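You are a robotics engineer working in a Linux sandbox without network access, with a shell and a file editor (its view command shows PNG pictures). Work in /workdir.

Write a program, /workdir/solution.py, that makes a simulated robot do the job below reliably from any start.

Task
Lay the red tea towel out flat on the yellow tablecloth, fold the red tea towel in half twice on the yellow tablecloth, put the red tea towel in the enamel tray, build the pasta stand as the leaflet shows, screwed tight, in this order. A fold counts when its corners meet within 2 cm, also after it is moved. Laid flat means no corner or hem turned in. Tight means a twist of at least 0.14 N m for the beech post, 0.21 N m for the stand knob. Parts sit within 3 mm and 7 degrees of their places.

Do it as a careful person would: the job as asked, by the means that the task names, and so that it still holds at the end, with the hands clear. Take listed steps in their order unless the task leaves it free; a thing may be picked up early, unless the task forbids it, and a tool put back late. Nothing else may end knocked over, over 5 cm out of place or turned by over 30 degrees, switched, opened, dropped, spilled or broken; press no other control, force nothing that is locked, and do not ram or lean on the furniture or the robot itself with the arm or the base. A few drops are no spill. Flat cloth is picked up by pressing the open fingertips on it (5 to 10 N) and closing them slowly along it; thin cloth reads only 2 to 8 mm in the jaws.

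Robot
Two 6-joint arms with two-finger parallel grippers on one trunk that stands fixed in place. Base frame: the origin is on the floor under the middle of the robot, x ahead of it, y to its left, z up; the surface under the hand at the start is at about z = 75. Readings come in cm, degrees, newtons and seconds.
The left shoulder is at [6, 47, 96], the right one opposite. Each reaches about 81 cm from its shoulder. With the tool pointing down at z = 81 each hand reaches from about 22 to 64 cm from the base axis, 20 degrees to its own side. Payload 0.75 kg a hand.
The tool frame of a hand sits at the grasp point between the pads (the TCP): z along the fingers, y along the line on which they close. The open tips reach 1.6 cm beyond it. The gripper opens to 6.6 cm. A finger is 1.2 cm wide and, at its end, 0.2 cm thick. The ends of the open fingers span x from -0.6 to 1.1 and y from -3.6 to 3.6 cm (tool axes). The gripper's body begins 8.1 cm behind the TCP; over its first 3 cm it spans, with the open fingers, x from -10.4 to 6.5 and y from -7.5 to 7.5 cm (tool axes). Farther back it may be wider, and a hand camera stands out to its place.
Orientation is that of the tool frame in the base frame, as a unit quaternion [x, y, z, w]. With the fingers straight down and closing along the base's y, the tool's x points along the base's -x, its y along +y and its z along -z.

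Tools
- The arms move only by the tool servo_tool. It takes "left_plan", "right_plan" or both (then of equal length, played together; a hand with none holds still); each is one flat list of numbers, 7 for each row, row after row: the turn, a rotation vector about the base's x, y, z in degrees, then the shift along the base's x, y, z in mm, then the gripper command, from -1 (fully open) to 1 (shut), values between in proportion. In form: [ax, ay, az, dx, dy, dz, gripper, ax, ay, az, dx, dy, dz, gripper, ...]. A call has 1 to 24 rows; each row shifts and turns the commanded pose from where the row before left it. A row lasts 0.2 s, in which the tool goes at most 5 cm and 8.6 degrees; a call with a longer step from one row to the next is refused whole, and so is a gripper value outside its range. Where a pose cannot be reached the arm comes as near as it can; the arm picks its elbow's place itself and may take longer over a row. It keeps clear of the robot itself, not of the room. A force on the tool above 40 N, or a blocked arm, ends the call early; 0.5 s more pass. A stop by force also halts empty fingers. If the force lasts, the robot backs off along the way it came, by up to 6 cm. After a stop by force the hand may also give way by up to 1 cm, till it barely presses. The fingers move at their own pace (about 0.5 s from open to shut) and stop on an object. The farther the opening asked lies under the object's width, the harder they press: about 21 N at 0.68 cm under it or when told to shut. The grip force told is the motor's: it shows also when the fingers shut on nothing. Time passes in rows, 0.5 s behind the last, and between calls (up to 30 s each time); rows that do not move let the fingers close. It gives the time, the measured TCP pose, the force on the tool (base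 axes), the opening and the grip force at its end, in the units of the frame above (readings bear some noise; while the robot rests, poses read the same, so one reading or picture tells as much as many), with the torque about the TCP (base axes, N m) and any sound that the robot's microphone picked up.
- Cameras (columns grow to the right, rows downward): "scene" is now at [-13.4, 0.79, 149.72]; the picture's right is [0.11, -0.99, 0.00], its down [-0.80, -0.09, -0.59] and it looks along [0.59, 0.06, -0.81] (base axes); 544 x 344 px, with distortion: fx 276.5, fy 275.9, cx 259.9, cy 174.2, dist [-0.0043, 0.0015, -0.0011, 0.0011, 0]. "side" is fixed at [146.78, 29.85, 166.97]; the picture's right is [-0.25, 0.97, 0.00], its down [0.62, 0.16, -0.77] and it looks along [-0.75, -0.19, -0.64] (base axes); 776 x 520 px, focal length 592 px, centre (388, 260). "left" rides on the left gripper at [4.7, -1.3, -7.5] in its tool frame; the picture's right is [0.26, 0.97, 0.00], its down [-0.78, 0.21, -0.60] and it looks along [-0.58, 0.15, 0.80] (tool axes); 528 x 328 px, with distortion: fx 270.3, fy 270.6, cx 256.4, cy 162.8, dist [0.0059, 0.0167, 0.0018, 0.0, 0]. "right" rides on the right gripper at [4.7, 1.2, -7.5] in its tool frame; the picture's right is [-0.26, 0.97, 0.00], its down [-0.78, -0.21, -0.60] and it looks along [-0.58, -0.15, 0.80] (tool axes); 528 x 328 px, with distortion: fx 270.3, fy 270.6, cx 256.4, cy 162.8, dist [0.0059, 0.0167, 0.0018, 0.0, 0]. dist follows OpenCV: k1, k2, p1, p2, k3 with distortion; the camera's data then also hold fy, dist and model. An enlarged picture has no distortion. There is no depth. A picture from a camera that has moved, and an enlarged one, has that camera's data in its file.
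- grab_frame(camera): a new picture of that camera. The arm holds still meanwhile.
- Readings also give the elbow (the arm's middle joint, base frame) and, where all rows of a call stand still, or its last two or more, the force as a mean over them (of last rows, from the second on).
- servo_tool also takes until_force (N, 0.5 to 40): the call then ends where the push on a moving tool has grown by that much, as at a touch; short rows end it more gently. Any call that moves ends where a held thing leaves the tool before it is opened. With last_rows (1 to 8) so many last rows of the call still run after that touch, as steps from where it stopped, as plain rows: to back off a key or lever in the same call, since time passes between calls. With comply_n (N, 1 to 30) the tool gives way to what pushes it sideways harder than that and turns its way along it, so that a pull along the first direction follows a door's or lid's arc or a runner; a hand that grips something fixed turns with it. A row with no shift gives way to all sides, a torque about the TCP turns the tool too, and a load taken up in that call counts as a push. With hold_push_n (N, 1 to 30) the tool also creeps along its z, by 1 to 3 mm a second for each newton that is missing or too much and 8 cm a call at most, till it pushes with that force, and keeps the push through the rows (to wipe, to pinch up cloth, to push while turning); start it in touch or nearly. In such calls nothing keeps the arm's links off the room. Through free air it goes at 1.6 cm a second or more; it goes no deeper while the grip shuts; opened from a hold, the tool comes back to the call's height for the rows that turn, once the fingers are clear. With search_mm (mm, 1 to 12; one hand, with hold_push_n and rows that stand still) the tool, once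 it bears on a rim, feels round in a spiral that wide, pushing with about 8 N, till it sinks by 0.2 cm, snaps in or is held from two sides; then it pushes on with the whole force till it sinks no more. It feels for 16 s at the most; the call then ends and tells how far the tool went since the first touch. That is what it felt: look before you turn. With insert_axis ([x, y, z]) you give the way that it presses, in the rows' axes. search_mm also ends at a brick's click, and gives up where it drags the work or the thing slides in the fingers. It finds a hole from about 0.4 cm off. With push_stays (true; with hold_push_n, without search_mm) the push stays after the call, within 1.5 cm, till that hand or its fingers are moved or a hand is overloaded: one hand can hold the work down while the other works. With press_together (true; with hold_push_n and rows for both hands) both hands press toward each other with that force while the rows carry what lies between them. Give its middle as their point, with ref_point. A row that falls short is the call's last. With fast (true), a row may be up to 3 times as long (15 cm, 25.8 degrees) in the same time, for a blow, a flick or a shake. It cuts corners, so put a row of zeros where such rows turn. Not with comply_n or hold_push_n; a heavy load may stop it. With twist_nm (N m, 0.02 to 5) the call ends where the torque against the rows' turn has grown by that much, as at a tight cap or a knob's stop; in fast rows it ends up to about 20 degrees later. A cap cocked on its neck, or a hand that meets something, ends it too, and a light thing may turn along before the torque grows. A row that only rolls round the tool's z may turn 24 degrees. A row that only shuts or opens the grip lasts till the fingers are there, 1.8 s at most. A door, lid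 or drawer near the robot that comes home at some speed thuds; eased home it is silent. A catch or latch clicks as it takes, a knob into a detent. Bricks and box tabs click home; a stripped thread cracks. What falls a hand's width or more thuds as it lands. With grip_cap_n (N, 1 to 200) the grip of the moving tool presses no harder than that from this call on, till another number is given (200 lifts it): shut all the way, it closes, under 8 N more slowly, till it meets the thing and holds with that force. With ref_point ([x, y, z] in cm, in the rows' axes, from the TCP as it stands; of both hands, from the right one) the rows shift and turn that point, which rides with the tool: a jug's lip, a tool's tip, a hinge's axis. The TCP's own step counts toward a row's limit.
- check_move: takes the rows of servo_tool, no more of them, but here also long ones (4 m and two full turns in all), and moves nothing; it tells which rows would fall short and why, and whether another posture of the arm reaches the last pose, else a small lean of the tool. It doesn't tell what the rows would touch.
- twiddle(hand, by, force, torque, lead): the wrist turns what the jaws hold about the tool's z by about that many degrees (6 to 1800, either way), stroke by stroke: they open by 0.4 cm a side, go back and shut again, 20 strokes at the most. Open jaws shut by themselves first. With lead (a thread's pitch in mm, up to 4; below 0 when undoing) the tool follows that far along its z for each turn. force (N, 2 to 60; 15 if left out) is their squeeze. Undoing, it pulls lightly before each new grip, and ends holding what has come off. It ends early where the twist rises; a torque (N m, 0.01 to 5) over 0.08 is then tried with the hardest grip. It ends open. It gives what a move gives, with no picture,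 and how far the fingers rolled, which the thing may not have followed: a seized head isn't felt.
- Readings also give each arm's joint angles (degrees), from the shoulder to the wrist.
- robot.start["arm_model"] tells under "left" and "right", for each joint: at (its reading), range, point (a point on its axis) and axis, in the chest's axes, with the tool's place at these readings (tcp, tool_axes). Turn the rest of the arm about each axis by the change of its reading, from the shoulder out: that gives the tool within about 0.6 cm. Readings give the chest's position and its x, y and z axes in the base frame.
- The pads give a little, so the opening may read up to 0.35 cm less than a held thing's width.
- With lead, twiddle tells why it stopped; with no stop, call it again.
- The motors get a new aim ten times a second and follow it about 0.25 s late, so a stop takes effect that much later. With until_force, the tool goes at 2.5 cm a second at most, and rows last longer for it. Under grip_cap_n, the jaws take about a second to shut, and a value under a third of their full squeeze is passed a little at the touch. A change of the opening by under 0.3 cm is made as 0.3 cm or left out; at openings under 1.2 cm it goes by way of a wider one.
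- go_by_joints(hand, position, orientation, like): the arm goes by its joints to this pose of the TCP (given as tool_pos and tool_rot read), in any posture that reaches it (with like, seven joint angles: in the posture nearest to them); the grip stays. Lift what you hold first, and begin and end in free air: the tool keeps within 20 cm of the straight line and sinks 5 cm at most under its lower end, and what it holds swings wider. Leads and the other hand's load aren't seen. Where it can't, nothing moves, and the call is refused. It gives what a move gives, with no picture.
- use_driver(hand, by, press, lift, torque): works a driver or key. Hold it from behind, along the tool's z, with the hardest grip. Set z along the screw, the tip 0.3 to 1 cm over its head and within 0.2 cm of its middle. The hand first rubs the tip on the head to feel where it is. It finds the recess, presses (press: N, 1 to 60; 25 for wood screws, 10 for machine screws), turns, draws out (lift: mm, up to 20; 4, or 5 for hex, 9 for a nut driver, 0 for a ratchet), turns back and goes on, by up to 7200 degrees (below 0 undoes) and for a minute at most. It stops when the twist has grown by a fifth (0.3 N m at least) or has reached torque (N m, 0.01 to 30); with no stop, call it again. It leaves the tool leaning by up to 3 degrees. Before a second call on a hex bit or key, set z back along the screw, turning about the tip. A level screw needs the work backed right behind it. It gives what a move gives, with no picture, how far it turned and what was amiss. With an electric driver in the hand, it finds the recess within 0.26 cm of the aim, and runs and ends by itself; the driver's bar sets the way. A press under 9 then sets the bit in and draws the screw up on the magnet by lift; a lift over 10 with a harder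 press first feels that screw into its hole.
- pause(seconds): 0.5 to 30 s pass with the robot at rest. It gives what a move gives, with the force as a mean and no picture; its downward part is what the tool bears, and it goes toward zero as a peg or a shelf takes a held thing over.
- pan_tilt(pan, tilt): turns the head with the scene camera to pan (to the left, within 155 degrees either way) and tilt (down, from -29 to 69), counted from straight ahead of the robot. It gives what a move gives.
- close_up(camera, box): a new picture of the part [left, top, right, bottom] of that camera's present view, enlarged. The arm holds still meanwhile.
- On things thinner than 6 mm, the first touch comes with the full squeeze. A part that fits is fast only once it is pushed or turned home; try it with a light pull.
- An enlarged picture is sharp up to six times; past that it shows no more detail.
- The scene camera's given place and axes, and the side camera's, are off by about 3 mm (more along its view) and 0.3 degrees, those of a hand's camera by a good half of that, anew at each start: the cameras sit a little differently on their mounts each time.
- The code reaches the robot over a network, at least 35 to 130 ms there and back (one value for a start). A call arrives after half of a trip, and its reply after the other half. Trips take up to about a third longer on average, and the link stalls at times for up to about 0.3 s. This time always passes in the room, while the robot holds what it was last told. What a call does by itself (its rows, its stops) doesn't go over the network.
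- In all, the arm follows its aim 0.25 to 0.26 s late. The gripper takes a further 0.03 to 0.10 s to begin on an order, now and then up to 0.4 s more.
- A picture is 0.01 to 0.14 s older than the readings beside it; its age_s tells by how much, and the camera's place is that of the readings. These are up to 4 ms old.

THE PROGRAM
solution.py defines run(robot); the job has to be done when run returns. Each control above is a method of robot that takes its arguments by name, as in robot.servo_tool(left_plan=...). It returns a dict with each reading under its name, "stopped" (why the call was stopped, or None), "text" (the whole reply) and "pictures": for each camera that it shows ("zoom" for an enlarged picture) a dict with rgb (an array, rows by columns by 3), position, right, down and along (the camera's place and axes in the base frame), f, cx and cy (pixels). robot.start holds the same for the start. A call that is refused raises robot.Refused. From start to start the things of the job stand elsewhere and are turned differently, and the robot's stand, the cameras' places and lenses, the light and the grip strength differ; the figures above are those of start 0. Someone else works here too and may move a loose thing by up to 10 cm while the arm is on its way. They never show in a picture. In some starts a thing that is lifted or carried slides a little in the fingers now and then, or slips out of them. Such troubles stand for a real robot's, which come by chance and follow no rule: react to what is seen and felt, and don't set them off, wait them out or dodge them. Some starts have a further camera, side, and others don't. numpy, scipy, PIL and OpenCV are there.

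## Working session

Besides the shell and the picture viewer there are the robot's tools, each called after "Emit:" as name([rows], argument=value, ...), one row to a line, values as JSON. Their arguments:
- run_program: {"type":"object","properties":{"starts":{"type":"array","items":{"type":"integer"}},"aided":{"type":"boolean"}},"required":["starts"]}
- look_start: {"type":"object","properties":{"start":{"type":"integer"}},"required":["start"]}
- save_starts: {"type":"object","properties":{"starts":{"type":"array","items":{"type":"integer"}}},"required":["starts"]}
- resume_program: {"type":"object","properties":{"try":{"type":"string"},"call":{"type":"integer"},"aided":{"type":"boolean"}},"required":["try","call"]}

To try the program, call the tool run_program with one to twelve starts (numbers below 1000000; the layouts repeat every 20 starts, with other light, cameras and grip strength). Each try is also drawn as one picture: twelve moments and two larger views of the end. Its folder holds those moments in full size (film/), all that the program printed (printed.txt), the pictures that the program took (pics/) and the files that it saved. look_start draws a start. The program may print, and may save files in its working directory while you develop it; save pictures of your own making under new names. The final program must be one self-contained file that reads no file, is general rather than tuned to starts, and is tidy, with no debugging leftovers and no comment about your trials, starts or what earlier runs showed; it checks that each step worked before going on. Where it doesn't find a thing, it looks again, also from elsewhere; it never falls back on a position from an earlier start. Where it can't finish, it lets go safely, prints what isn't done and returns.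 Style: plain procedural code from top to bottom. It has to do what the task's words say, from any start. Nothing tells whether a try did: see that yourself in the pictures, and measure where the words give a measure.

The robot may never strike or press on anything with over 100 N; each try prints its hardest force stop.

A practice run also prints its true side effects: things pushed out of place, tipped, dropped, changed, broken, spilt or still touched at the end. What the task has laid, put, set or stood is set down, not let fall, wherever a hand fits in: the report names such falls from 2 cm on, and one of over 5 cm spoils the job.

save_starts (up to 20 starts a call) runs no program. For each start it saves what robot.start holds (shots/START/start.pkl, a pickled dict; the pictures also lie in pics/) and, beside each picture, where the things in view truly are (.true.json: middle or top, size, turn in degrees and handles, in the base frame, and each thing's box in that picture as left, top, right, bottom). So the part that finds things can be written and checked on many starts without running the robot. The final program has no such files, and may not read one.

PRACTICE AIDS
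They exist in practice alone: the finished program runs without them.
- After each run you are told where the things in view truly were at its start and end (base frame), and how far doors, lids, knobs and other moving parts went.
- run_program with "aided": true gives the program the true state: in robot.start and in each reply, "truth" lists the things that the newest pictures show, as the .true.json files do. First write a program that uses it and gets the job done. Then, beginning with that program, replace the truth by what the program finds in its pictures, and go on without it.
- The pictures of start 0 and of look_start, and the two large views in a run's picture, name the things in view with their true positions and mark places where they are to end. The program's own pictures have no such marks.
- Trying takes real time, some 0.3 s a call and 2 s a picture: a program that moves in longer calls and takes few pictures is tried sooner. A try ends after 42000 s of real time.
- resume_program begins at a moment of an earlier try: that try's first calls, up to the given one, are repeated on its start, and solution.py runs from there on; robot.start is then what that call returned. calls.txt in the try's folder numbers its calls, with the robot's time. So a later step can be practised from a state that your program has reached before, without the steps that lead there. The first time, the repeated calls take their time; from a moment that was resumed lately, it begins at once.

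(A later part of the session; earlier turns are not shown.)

```bash
cd /workdir && ls && ls src && wc -l src/*.py
```

```text
bs.py
build.py
fc.sh
fl.sh
fq.sh
fs.sh
lg.sh
lr.sh
mk.sh
pics
runs
shots
solution.py
solution_163_dev.bak
src
st.sh
start0
tl.sh
tmp
_e.py
cloth.py
core.py
dev.py
e1.py
e10.py
e11.py
e12.py
e13.py
e14.py
e15.py
e16.py
e17.py
e18.py
e19.py
e2.py
e20.py
e21.py
e22.py
e23.py
e24.py
e25.py
e26.py
e27.py
e28.py
e29.py
e3.py
e30.py
e31.py
e32.py
e33.py
e34.py
e35.py
e36.py
e37.py
e38.py
e39.py
e4.py
e40.py
e41.py
e42.py
e43.py
e44.py
e45.py
e46.py
e47.py
e48.py
e49.py
e5.py
e50.py
e51.py
e52.py
e53.py
e54.py
e55.py
e56.py
e57.py
e58.py
e6.py
e7.py
e8.py
e9.py
exp1.py
exp2.py
main.py
parts.py
s1.py
s10.py
s2.py
s3.py
s4.py
s5.py
s6.py
s7.py
s8.py
s9.py
stand.py
t1.py
t2.py
t3.py
t4.py
t5.py
t6.py
t7.py
t8.py
towel.py
vision.py
x.py
    94 src/_e.py
   171 src/cloth.py
   432 src/core.py
    58 src/dev.py
    34 src/e1.py
    30 src/e10.py
    36 src/e11.py
    31 src/e12.py
    25 src/e13.py
    21 src/e14.py
    37 src/e15.py
    42 src/e16.py
    22 src/e17.py
    49 src/e18.py
    43 src/e19.py
    28 src/e2.py
    27 src/e20.py
    26 src/e21.py
     5 src/e22.py
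    14 src/e23.py
     7 src/e24.py
     9 src/e25.py
     5 src/e26.py
    17 src/e27.py
     8 src/e28.py
    11 src/e29.py
    33 src/e3.py
    15 src/e30.py
    16 src/e31.py
     6 src/e32.py
    20 src/e33.py
     8 src/e34.py
    15 src/e35.py
     4 src/e36.py
     7 src/e37.py
    71 src/e38.py
    12 src/e39.py
    40 src/e4.py
     5 src/e40.py
    11 src/e41.py
     8 src/e42.py
    15 src/e43.py
     4 src/e44.py
     7 src/e45.py
     8 src/e46.py
     6 src/e47.py
    18 src/e48.py
    24 src/e49.py
    71 src/e5.py
    26 src/e50.py
    23 src/e51.py
    34 src/e52.py
    19 src/e53.py
     8 src/e54.py
     8 src/e55.py
     9 src/e56.py
    18 src/e57.py
    15 src/e58.py
    56 src/e6.py
    24 src/e7.py
    23 src/e8.py
    25 src/e9.py
    35 src/exp1.py
    26 src/exp2.py
    41 src/main.py
   225 src/parts.py
    13 src/s1.py
     5 src/s10.py
     8 src/s2.py
    27 src/s3.py
     8 src/s4.py
    16 src/s5.py
    14 src/s6.py
    44 src/s7.py
    11 src/s8.py
    10 src/s9.py
   709 src/stand.py
     5 src/t1.py
    15 src/t2.py
    29 src/t3.py
    26 src/t4.py
    27 src/t5.py
    20 src/t6.py
    19 src/t7.py
    22 src/t8.py
   868 src/towel.py
   355 src/vision.py
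    72 src/x.py
  4644 total
```

```bash
cd /workdir && cat build.py mk.sh && grep -n "creep" -r src
```

```text
import sys,zlib,base64,pickle,os,ast,collections
# build.py [exp [checkpoint.pkl]]; without arguments the final, stripped program
parts=['core','vision','parts','cloth','towel','stand','main']
s=''.join(open(f'src/{p}.py').read() for p in parts if os.path.exists(f'src/{p}.py'))
names=[n for b in ast.parse(s).body for n in ([b.name] if hasattr(b,'name') else [x.id for t in b.targets for x in ast.walk(t) if isinstance(x,ast.Name)] if isinstance(b,ast.Assign) else [])]
dup=[n for n,c in collections.Counter(names).items() if c>1]; assert not dup,dup
DEBUG=set('log hs sz sv tp tw errs text text2 checkpoint peek keep dump'.split())
def strip(s):
    lines=s.split('\n'); drop=set(); kept=set()
    for n in ast.walk(ast.parse(s)):
        if isinstance(n,ast.stmt):
            dbg=isinstance(n,ast.Expr) and isinstance(n.value,ast.Call) and getattr(n.value.func,'id','') in DEBUG or ast.unparse(n)=="S['span'] = span"
            if dbg:
                drop|=set(range(n.lineno,n.end_lineno+1))
                for c in ast.walk(n):
                    if isinstance(c,ast.Call) and getattr(c.func,'id','') in ('call','look','move','shift','follow','grip','roll'): print('ACTION in debug line',n.lineno,lines[n.lineno-1])
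            else: kept.add(n.lineno)
    assert not drop&kept,[lines[k-1] for k in drop&kept]
    s='\n'.join(l for k,l in enumerate(lines,1) if k not in drop)
    left=[n.lineno for n in ast.walk(ast.parse(s)) if isinstance(n,ast.Call) and getattr(n.func,'id','') in DEBUG]
    assert not left,[s.split('\n')[k-1] for k in left]
    return s
if len(sys.argv)>1:
    st=''
    if len(sys.argv)>2:
        raw=open(sys.argv[2],'rb').read();st=base64.b64encode(zlib.compress(raw)).decode();print('call',pickle.loads(raw)['calls'])
    s+=open('src/dev.py').read()+f'STATE={st!r}\n'+open(f'src/{sys.argv[1]}.py').read()
else: s=strip(s); print(s.count('\n'),'lines')
open('solution.py','w').write(s);compile(s,'solution.py','exec')
#!/bin/sh
# mk.sh EXP [cp]: x.py + exp
cat src/x.py src/$1.py > src/_e.py && python3 build.py _e ${2:-runs/011_start0/cp_cal.pkl}
src/towel.py:648:    creep = np.clip((width + 0.6 - apart(*near)) / 2, 0.3, 1.1)  # the upper half creeps away from the open side when the towel is moved
src/towel.py:649:    swing_over(near, span, inset - creep, length, 9, SPARE[2], (0.55, 0.5), 0.65)
```

```bash
cd /workdir && sed -n 1,440p src/towel.py
```

```text
# ---------------------------------------------------------------- handling the towel

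FINGERTIP = vec(0.35, 0, TIP)
INSET = 1.6  # how far from its ends an edge is held
BITE = {1: 4.7, 2: 4.5}
LEAD = {1: 0.0, 2: 0.4}
SPARE = {1: vec(0.3, 1.15), 2: vec(0.15, 0.15)}
ASKEW = -6
DIAGONAL = 36.5  # the angle between the towel's length and its diagonal
PINNED = 5.2  # how far from its corners the folded towel is pressed to slide it
PASSES = 3  # how often the towel's steps are begun at the most
SQUEEZE = 10  # N; a harder grip snags the cloth


def fingertips(hand, point, height, yaw, tilt=None):
    """The tool pose with the fingertips at that height over point, closing across yaw; the fingers lean only as far as the reach asks.

    With a tilt, the hand is tipped away from the robot by that, or by as much as keeps it clear of the robot.
    """
    point = at_height(point, TABLE + height)
    out = bearing(point - shoulder(hand))
    toward = out + wrap(yaw - out, 180) * (height < 1 or tilt is not None)
    least = 3 * max(height - 38, 0) - 3 * max(21 - apart(point, shoulder(hand)), 0) * (1 < height < 15 and tilt is None)
    tipped = LEVEL if tilt is None else rot((0, np.clip(6 * (26.3 - point[0]), tilt, 32), 0))
    for lean in range(32 if hand == "right" and height < 1 else int(least), 84, 2):
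        R = tipped @ rot(lean * heading(toward - 90)) @ tool(yaw)
        if norm(point - R @ (FINGERTIP + 20 * UP) - shoulder(hand)) < REACH - np.clip(1.7 - height / 12, 1, 1.5):
            break
    return point - R @ FINGERTIP, R


def tips(hand):
    p, R = pose(hand)
    return p + R @ FINGERTIP


def yaw_of(hand):
    return bearing(pose(hand)[1][:, 1]) - 90


def on_table(x, y):
    """A place on the tablecloth, counted from the table's edge and from the board with the stand's parts."""
    return vec(S["edge"] + x, S["board"] + y, TABLE)


def approach(goals, opening):
    """Brings the hands to a little above their poses, and makes sure that the towel still lies as last seen."""
    travel({hand: (p - 0.7 * at_height(R[:, 2], 0) + 4 * UP, R) for hand, (p, R) in goals.items()}, TABLE + 8, opening=opening)
    need(not vacated(S["towel"]), "the towel has been moved")


def descend(goals):
    """Lowers the fingertips to their poses 0.7 cm over the towel; leaning fingers slide forward as they press, and stay back by that."""
    reach({hand: (p - 0.7 * at_height(R[:, 2], 0), R) for hand, (p, R) in goals.items()}, 0.4, 2.0)


def hover(goals):
    approach(goals, 0)
    descend(goals)


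def bear(plans, push, **options):
    """Plays rows, {hand: rows}, while the fingertips keep up a push on the cloth."""
    stopped = call("servo_tool", **{hand + "_plan": rows for hand, rows in plans.items()}, hold_push_n=push, insert_axis=[0, 0, -1], **options)["stopped"]
    hs('bear')
    for hand in plans:
        pushed(hand, -UP)
    return not stopped


def press(slopes, push):
    """Presses the open fingertips on the cloth, and turns each hand till its closing line has its slope, {hand: degrees}."""
    for k in range(4):
        lines = {hand: pose(hand)[1][:, 1] for hand in slopes}
        turns = {hand: turn_onto(y, unit(at_height(y, 0)) + np.radians(slopes[hand]) * UP) for hand, y in lines.items()}
        if k and all(norm(rotvec(turns[hand])) < 0.4 and S["force"][hand][2] > 0.7 * push for hand in slopes):
            break
        bear({hand: row((ORIGIN, LEVEL), (ORIGIN, turn), S["grip"][hand], 8 / max(norm(rotvec(turn)), 8)) + still([S["grip"][hand]] * (2 if k else 4))
              for hand, turn in turns.items()}, push, push_stays=True)


def close_along(drifts, push, gentle, lead):
    """Shuts the pressed fingers slowly, if gentle with less force; each hand goes along by its drift for each cm that they shut."""
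    for _ in range(3):
        start = max(S["opening"][hand] for hand in drifts)
        openings = [start, *np.arange(start - 0.55, 1.2, -0.55), 0]
        plans = {hand: [row((ORIGIN, LEVEL), ((a - max(b, 0.6) + 2 * lead * (a == start)) * drift, LEVEL), max(b, 1.25 * gentle))
                        for a, b in zip(openings, openings[1:])] for hand, drift in drifts.items()}
        if bear({hand: sum(rows, []) + [0.0] * 6 + rows[-1][6:] for hand, rows in plans.items()}, push):
            break
    if gentle:
        bear({hand: still([0] * 3) for hand in drifts}, 1.5, grip_cap_n=SQUEEZE)
    S["grip"].update(dict.fromkeys(drifts, 0))


def unjam(hands, most=0.45, tries=2):
    """Cloth that stands crosswise keeps the jaws from gripping; it falls in line when they open a little and shut again."""
    for _ in range(tries):
        jammed = [hand for hand in hands if S["opening"][hand] > most + angle(pose(hand)[1][:, 2], -UP) / 120]
        if jammed:
            bear({hand: still([2.2, 0]) for hand in jammed}, 5)


def step_aside(hand, inward):
    """While a hem stays crosswise in the jaws, the hand tips its inner finger off the cloth and takes hold nearer the other hand; returns by how much."""
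    by, steps = 1.2 * unit(at_height(both_tips().mean(0) - tips(hand), 0)), 0
    while S["opening"][hand] > 0.97 and steps < 3:
        p, R, steps = tips(hand), pose(hand)[1], steps + 1
        tipped = rot(14 * np.cross(inward, UP)) @ R
        bear({hand: still([2.2])}, 3, push_stays=True)
        path = [leaning(hand, at, axes, bearing(by), 0.8, FINGERTIP) for at, axes in ((p + 0.25 * UP, tipped), (p + 0.25 * UP + by, tipped), (p + by, R))]
        follow(lines({hand: path}, 0.6), {hand: 2.2}, hold_push_n=3, insert_axis=[0, 0, -1], push_stays=True)
        bear({hand: still([2.2, 0])}, 5)
        S["grip"][hand] = 0
        log('STEPPED', hand, S["opening"][hand])
    return 0.7 * steps


def closing_along(way, point, hand):
    """The yaw at which a hand's jaws close along a way at that point."""
    return bearing(way) + (90 if angle(way, heading(bearing(point - shoulder(hand)) - 60)) < 130 else -90)


def edge_off(hand, point, inward):
    """How much farther inward than point the hand's own camera shows the towel's edge."""
    shown = places(np.argwhere(table_map(look(hand))["towel"])) - point
    along = (shown @ inward)[(abs(shown @ np.cross(UP, inward)) < 0.8) & (abs(shown @ inward) < 2.5)]
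    off = np.percentile(along, 3) - 0.15 if len(along) > 25 else 0.0
    log('edge off', hand, off, len(along))
    return off * (abs(off) < 1.6)


def gather(edges, layers=1, gentle=True, bite=5.4, lead=0.0, exact=False):
    """Takes the cloth by its edge, {hand: (point, the way inward)}: one finger pins it that far in, and the other sweeps the edge up to that."""
    goals, slopes, gap = {}, {}, min(OPEN - bite, 1.3)
    for hand, (point, inward) in edges.items():
        goals[hand] = fingertips(hand, point + (bite - gap) / 2 * inward, 0.7, closing_along(inward, point, max(edges)))
        slopes[hand] = max(0.8 * layers - 0.3, 0) * np.sign(goals[hand][1][:, 1] @ inward)
    approach(goals, bite + gap)
    descend({hand: (p + (exact and edge_off(hand, *edges[hand])) * edges[hand][1], R) for hand, (p, R) in goals.items()})
    press(slopes, 7)
    hs("pressed"); peek(layers == 2)
    close_along({hand: inward / 2 for hand, (_, inward) in edges.items()}, 7, gentle, lead)
    if min(S["opening"][hand] for hand in edges) < 0.15:
        let_go(*edges)
        raise Failed("a hand did not get hold of the towel")


def rub(points, yaw, tilt=None):
    """Takes the pressed fingertips to their points, {hand: point}."""
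    goals = {hand: fingertips(hand, point, 0.7, yaw, tilt) for hand, point in points.items()}
    follow(lines({hand: [(p + (tips(hand)[2] - TABLE - 0.7) * UP, R)] for hand, (p, R) in goals.items()}, 0.9),
           rest=0, hold_push_n=4, insert_axis=[0, 0, -1], push_stays=True)
    for hand in points:
        pushed(hand, -UP)


def stroke(path, turn=0.0, within=0.7):
    """The left hand presses its shut fingertips on the towel and slides it along the path, turning with it."""
    yaws = bearing(path[0] - shoulder("left")) + turn * np.linspace(-0.5, 0.5, len(path))
    hover({"left": fingertips("left", path[0], 0.7, yaws[0])})
    bear({"left": still([0] * 5)}, 4, push_stays=True)
    for point, yaw in [*zip(path[1:], yaws[1:]), (path[-1], yaws[-1])]:
        if apart(point, tips("left")) > within:
            rub({"left": point}, yaw)
            hs('stroked')
    rise(["left"], TABLE + 5, rest=0)


def let_go(*hands, width=5.0):
    S["grip"].update(dict.fromkeys(hands, width))
    call("servo_tool", **{hand + "_plan": still([width]) for hand in hands}, grip_cap_n=200)


def aside(*hands):
    """Takes hands just out of the scene camera's view of the towel."""
    spots = dict(left=(vec(25, 13, -3), tool(25)), right=(vec(20, 35, -3), tool(70)))
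    goals = {hand: (shoulder(hand) + p, R) for hand, (p, R) in spots.items() if hand in hands and norm(shoulder(hand) + p - pose(hand)[0]) > 3}
    if goals:
        travel(goals, TABLE + 9, 4.7)


def let_down():
    """Sets down on the table what the hands may still hold of the towel, and takes them aside."""
    heights = {hand: tips(hand)[2] - TABLE for hand in HANDS if S["grip"][hand] == 0 and S["opening"][hand] > 0.08}
    if max(heights.values(), default=0) > 4.5:
        aside(*(hand for hand in HANDS if hand not in heights))
        by = (on_table(8, 11) - tips(max(heights))) * (max(heights.values()) > 12)
        carry({hand: [fingertips(hand, tips(hand) + by, h, yaw_of(hand)) for h in (height, 3)] for hand, height in heights.items()}, 3)
    if heights:
        let_go(*heights)
    aside(*HANDS)


def see_table():
    return look("scene", box_corners((20, 68), (4, 62), (TABLE,)))


def vacated(outline):
    """Whether bare tablecloth now shows within the outline of a thing."""
    bare = table_map(see_table(), outline[0, 2])["bare"]
    within = cv2.erode(filled(cells(outline), bare).astype(np.uint8), disc(0.6))
    log('vacated', within[bare].sum() * CELL ** 2)
    return within[bare].sum() * CELL ** 2 > 12


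def towel_in(pic):
    """The towel's outline, its corners counter-clockwise from the near right one, and how much is missing of their tips."""
    m = table_map(pic)
    outline = S["towel"] = places(largest(m["towel"]))
    need(len(outline) > 100, "the towel is not to be seen")
    corners = places(four_corners(cells(outline)))
    corners, cut = sharp_corners(outline, np.roll(corners, -np.argmin(corners[:, 0] + corners[:, 1]), 0))
    tw('seen', corners)
    return dict(map=m, outline=outline, corners=corners, cut=cut)


def see_towel():
    let_down()
    return towel_in(see_table())


def see_tray():
    let_down()
    tray = tray_in(see_table())
    if not tray:
        park()
        tray = tray_in(look("scene", box_corners((20, 75), (25, 76), (TABLE,))))
    log('tray', tray)
    need(tray, "the tray is not to be seen")
    return tray


def area_in(outline):
    return cv2.contourArea(outline[:, :2].astype(np.float32))


def same_place(tray, other, within):
    return apart(tray[0], other[0]) < within and abs(wrap(tray[1] - other[1], 180)) < 5 * within


def move_tray(goal):
    """Slides the tray by its wall to the goal, turning it where it is farthest from the board, and notes where it first stood."""
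    tray = see_tray()
    if not same_place(tray, goal, 2):
        middle, yaw = min(tray, goal, key=lambda at: at[0][1])
        clear = vec(middle[0], 0.3 * middle[1] + 0.7 * max(tray[0][1], goal[0][1]), TABLE), yaw
        steps = zip(*([*np.linspace(a, b, 5), *np.linspace(b, c, 5)[1:]] for a, b, c in zip(tray, clear, goal)))
        (p, R), *path = [(at_height(middle + heading(yaw + 90) * TRAY[1] / 2, TABLE + RIM + 0.3), tool(yaw)) for middle, yaw in steps]
        travel({"left": (p + 4 * UP, R)}, TABLE + 10, opening=3.4)
        need(not vacated(rectangle(tray[0] + RIM * UP, tray[1], TRAY)), "the tray has been moved")
        reach({"left": (p, R)}, step=1.5)
        S.setdefault("home", tray)
        grip("left", 0)
        carry({"left": path}, 1.2)
        let_go("left", width=3)
        need(same_place(see_tray(), goal, 2), "the tray did not come along")


def both(steps, step=2.5, exact=False, tilt=None, **options):
    """Both hands carry the towel; each step gives the places of the right and the left fingertips."""
    paths = {hand: [fingertips(hand, pair[k], pair[k][2] - TABLE, bearing(pair[1] - pair[0]) + S["twist"][hand], tilt) for pair in steps]
             for k, hand in enumerate(("right", "left"))}
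    need(carry(paths, step, within=2.5, **options), "the towel slipped from a hand")
    for _ in range(2 * exact):
        hs('  exact?')
        paths = {hand: path[-1:] for hand, path in paths.items() if norm(pose(hand)[0] - path[-1][0]) > 0.4}
        need(not paths or carry(paths, 1.0, within=2.5), "the towel slipped from a hand")


def both_tips():
    return np.array([tips("right"), tips("left")])


def raised(pair, x, height):
    """Two places on the table, moved ahead by x and lifted to height; either may differ between the two."""
    return np.c_[pair[:, 0] + x, pair[:, 1], np.zeros(2) + TABLE + height]


def take_edge(towel, inset):
    """Both hands gather the near edge and lift it; the left end may be rolled in, and is taken that far from its side."""
    corners = towel["corners"]
    v = unit(corners[3] - corners[0])
    u = np.cross(v, UP)
    ahead, beside = (towel["outline"] - corners[0]) @ u, (towel["outline"] - corners[0]) @ v
    right = corners[0] + (INSET + beside[(abs(ahead - 5.4) < 1) & (beside < 4)].max(initial=0)) * v
    gather(dict(right=(right, u), left=(corners[3] - inset * v, u)))
    unjam(HANDS)
    step_aside("right", u)
    hs('pinched')
    S["twist"] = {hand: wrap(yaw_of(hand) - bearing(tips("left") - tips("right"))) for hand in HANDS}
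    held, back = both_tips(), min(both_tips()[:, 0].min() - S["edge"] - 0.5, 7)
    both([raised(held, -0.5, 1.5)], 1.2, rest=0)
    both([raised(held, -back / 2, 4.5), raised(held, -back, 6)], 1.2, True)


def level_pair(x, y, span):
    return np.array([on_table(x, y), on_table(x, y + span)])


def spread(most):
    """Moves the left hand away from the right one till both feel the pull of the edge between them; returns the span at which it is just taut."""
    way, felt, pull = unit(at_height(tips("left") - tips("right"), 0)), [], np.zeros(2)
    while apart(tips("left"), tips("right")) < most and (pull < (2, 1.2)).any():
        need(not shift("left", 1.0 * way)["stopped"] and min(S["opening"].values()) > 0.08, "the towel slipped from a hand")
        felt.append(vec(S["force"]["right"] @ way, -S["force"]["left"] @ way))
        pull = felt[-1] - np.median(felt[:-1] or felt, 0)
        hs('spread')
    return apart(tips("left"), tips("right")) - max(pull.min(), 0) / 8 + 0.1


# ---------------------------------------------------------------- laying flat and folding

FLING = ((10, 0.8, 37.5), (20, 1.6, 37.5), (25, 2, 37.2), (25, 2, 34.5), (22, 2, 27), (18, 2, 20), (13, 2, 14), (9, 2, 9), (5, 1.5, 5.5), (1.5, 1.5, 4), (-2, 1.5, 3.8))
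TURN = ((27.4, 28), (33.5, 25.3), (37.3, 21), (37.5, 16))


def is_flat(towel, leeway=0.0):
    """Whether the towel lies along the table at its full size, with no more than a little of a corner or hem missing."""
    short = np.tile(TOWEL, 2) - sides_of(towel["corners"])
    log('flat?', short, towel["cut"], area_in(towel["outline"]) / np.prod(TOWEL))
    return lies_along(towel) and max(towel["cut"].max() - 1.3, short.max() - 2.2) < leeway and area_in(towel["outline"]) > 0.9 * np.prod(TOWEL)


def lies_along(towel):
    """Whether the towel lies at about its full length, with a short edge toward the robot."""
    corners = towel["corners"]
    return (sides_of(corners) > (29.5, 0, 25, 11)).all() and abs(bearing(corners[1] - corners[0])) < 45


def tip_of(towel, way):
    """The point of the towel that lies farthest that way, and the way inward from it."""
    outline = towel["outline"]
    tip = outline[np.argmax(outline @ way)]
    return tip, unit(outline[abs(np.linalg.norm(outline - tip, axis=1) - 5) < 1].mean(0) - tip)


def draw_out(by):
    """Lifts the towel by what the left hand holds and lays it down trailing, that far off its usual place; returns the tip that hung lowest."""
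    held, yaw, start = tips("left"), yaw_of("left"), on_table(-1, 1) + by
    up = [(held, 3, yaw), (0.8 * held + 0.2 * start, 25, yaw), (0.4 * held + 0.6 * start, 46, 90), (start, 46, 90)]
    for way in (up, [(start + run * heading(24), 46 - 0.9 * run, 100) for run in (23, 47)]):
        need(carry({"left": [fingertips("left", *at) for at in way]}, rest=4), "the towel slipped from the hand")
    hs('rope'); tw('rope')
    return tip_of(towel_in(see_table()), heading(205))


def take_diagonal(towel):
    """Gets two opposite corners out of a heap, or by its top layer out of a packet: what hangs lowest is a corner, and from a corner the opposite one."""
    (tip, inward), by, goal = tip_of(towel, heading(145)), ORIGIN, on_table(4, 2.5)
    S["by top"] = area_in(towel["outline"]) < 0.35 * np.prod(TOWEL) and not S.get("by top")
    if S["by top"]:
        gather(dict(left=(tip + 4 * inward, inward)), 0, bite=3.2)
    else:
        gather(dict(left=(tip, inward)), bite=4.2)
    for k in range(6):
        tip, inward = draw_out(by)
        log('ROPE', apart(tip, tips("left")), tip - goal)
        if apart(tip, tips("left")) < 35 + 4 * (S["opening"]["left"] > 0.45):
            gather(dict(left=tip_of(see_towel(), heading(205 + 25 * (-1) ** k))), bite=3.6)
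            by = ORIGIN
        elif apart(tip, goal) > 3:
            by = by + goal - tip
        else:
            return gather(dict(right=(tip, heading(np.clip(bearing(inward), -10, 12)))))
    raise Failed("no corner of the towel came free")


def take_corners(towel):
    """Draws the towel up over the table's edge by its diagonal, which lays out its other corners, and takes the one next to the right hand's."""
    take_diagonal(towel)
    hs('pinched')
    S["twist"] = dict.fromkeys(HANDS, 0)
    ways = dict(right=((tips("right"), 4), (on_table(6, 4), 26), (on_table(4.5, 2.5), 31)), left=((on_table(41, 14), 8), (on_table(36, 20), 26), (on_table(24, 34), 31)))
    need(carry({hand: [fingertips(hand, *at, 95) for at in way] for hand, way in ways.items()}), "the towel slipped from a hand")
    both([raised(level_pair(4.5, 2.5, 39), 0, 31)], rest=5)
    sv('diag')
    both([raised(level_pair(4.5, 2.5, span), x, height) for span, x, height in ((39, -6.5, 31), (39, -6.5, 21), (39, 0, 13), (39, 9, 9), (33, 17, 6))], 1.8)
    let_go("left")
    aside("left")
    gather(dict(left=tip_of(towel_in(see_table()), heading(215))), bite=3.6)
    hs('pinched')
    need(carry({"left": [fingertips("left", tips("left") + vec(4, 3, 0), 8, 100)]}), "the towel slipped from the hand")


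def fling_out():
    """Hangs the towel by the edge that the hands hold and swings it out onto the tablecloth, so that this edge falls over the table's."""
    pair = level_pair(3.7, 3, min(apart(*both_tips()) - 0.5, 19))
    both([raised(pair, 8, 14), raised(pair, 8, 28), raised(pair, 0, 37.5)], 3.5)
    pair[1] = pair[0] + vec(-1, spread(TOWEL[1] - 3.5), 0)
    both([raised(pair, 0, 37.5)], 1.5)
    call("pause", seconds=1.0)
    hs('hang'); tw('hang', None, 0)
    both([raised(pair + vec(0, y, 0), x, height) for x, y, height in FLING], 14.5, fast=True)
    let_go(*HANDS)
    attempt(draw_up, TOWEL[0])


def draw_on(corners, by):
    """Draws the towel away from the robot by the middle of its far edge."""
    start = corners[1:3].mean(0) - 1.5 * np.cross(unit(corners[2] - corners[1]), UP)
    stroke([start, start + np.clip(by, 2, 12) * heading(0)])


def draw_up(length):
    """Draws the towel's near edge up over the table's edge, which turns out hems and corners."""
    corners = see_towel()["corners"]
    draw_on(corners, S["edge"] + 2.5 + length * unit(corners[2] - corners[1])[1] - corners[1:3, 0].min())


def inside_corner(corners, k):
    return corners[k] + 2 * (unit(corners[k - 1] - corners[k]) + unit(corners[k - 3] - corners[k]))


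def bring_near():
    """Slides the towel till both hands can take its near edge, and returns what is seen of it then."""
    goal = on_table(3.2, 2.6)
    for _ in range(5):
        towel = see_towel()
        corners = towel["corners"]
        if corners[::3, 0].min() < goal[0] - 1.9:
            draw_on(corners, goal[0] + 1 - corners[::3, 0].min())
        elif apart(corners[0], shoulder("right")) > apart(goal, shoulder("right")) + 1.5 or corners[0, 1] < goal[1] - 1.6:
            leading = 3 * (bearing(goal - corners[0]) % 360 < 150)
            stroke(inside_corner(corners, leading) + np.array([ORIGIN, goal - corners[0]]), -np.clip(bearing(corners[1] - corners[0]), -35, 35))
        else:
            return towel
    raise Failed("the towel is not where both hands reach it")


def lay_flat(leeway):
    """Shakes the towel out by its near edge; if that is not free, or four such shakes have not helped, by two corners."""
    towel = see_towel()
    if not is_flat(towel, leeway):
        S["shakes"] = (S.get("shakes", 0) + 1) % 5 * lies_along(towel)
        if S["shakes"]:
            towel = bring_near()
            hem = TOWEL[1] - sides_of(towel["corners"])[3]  # a hem that lies turned under falls out only if the hand takes hold beside it
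```

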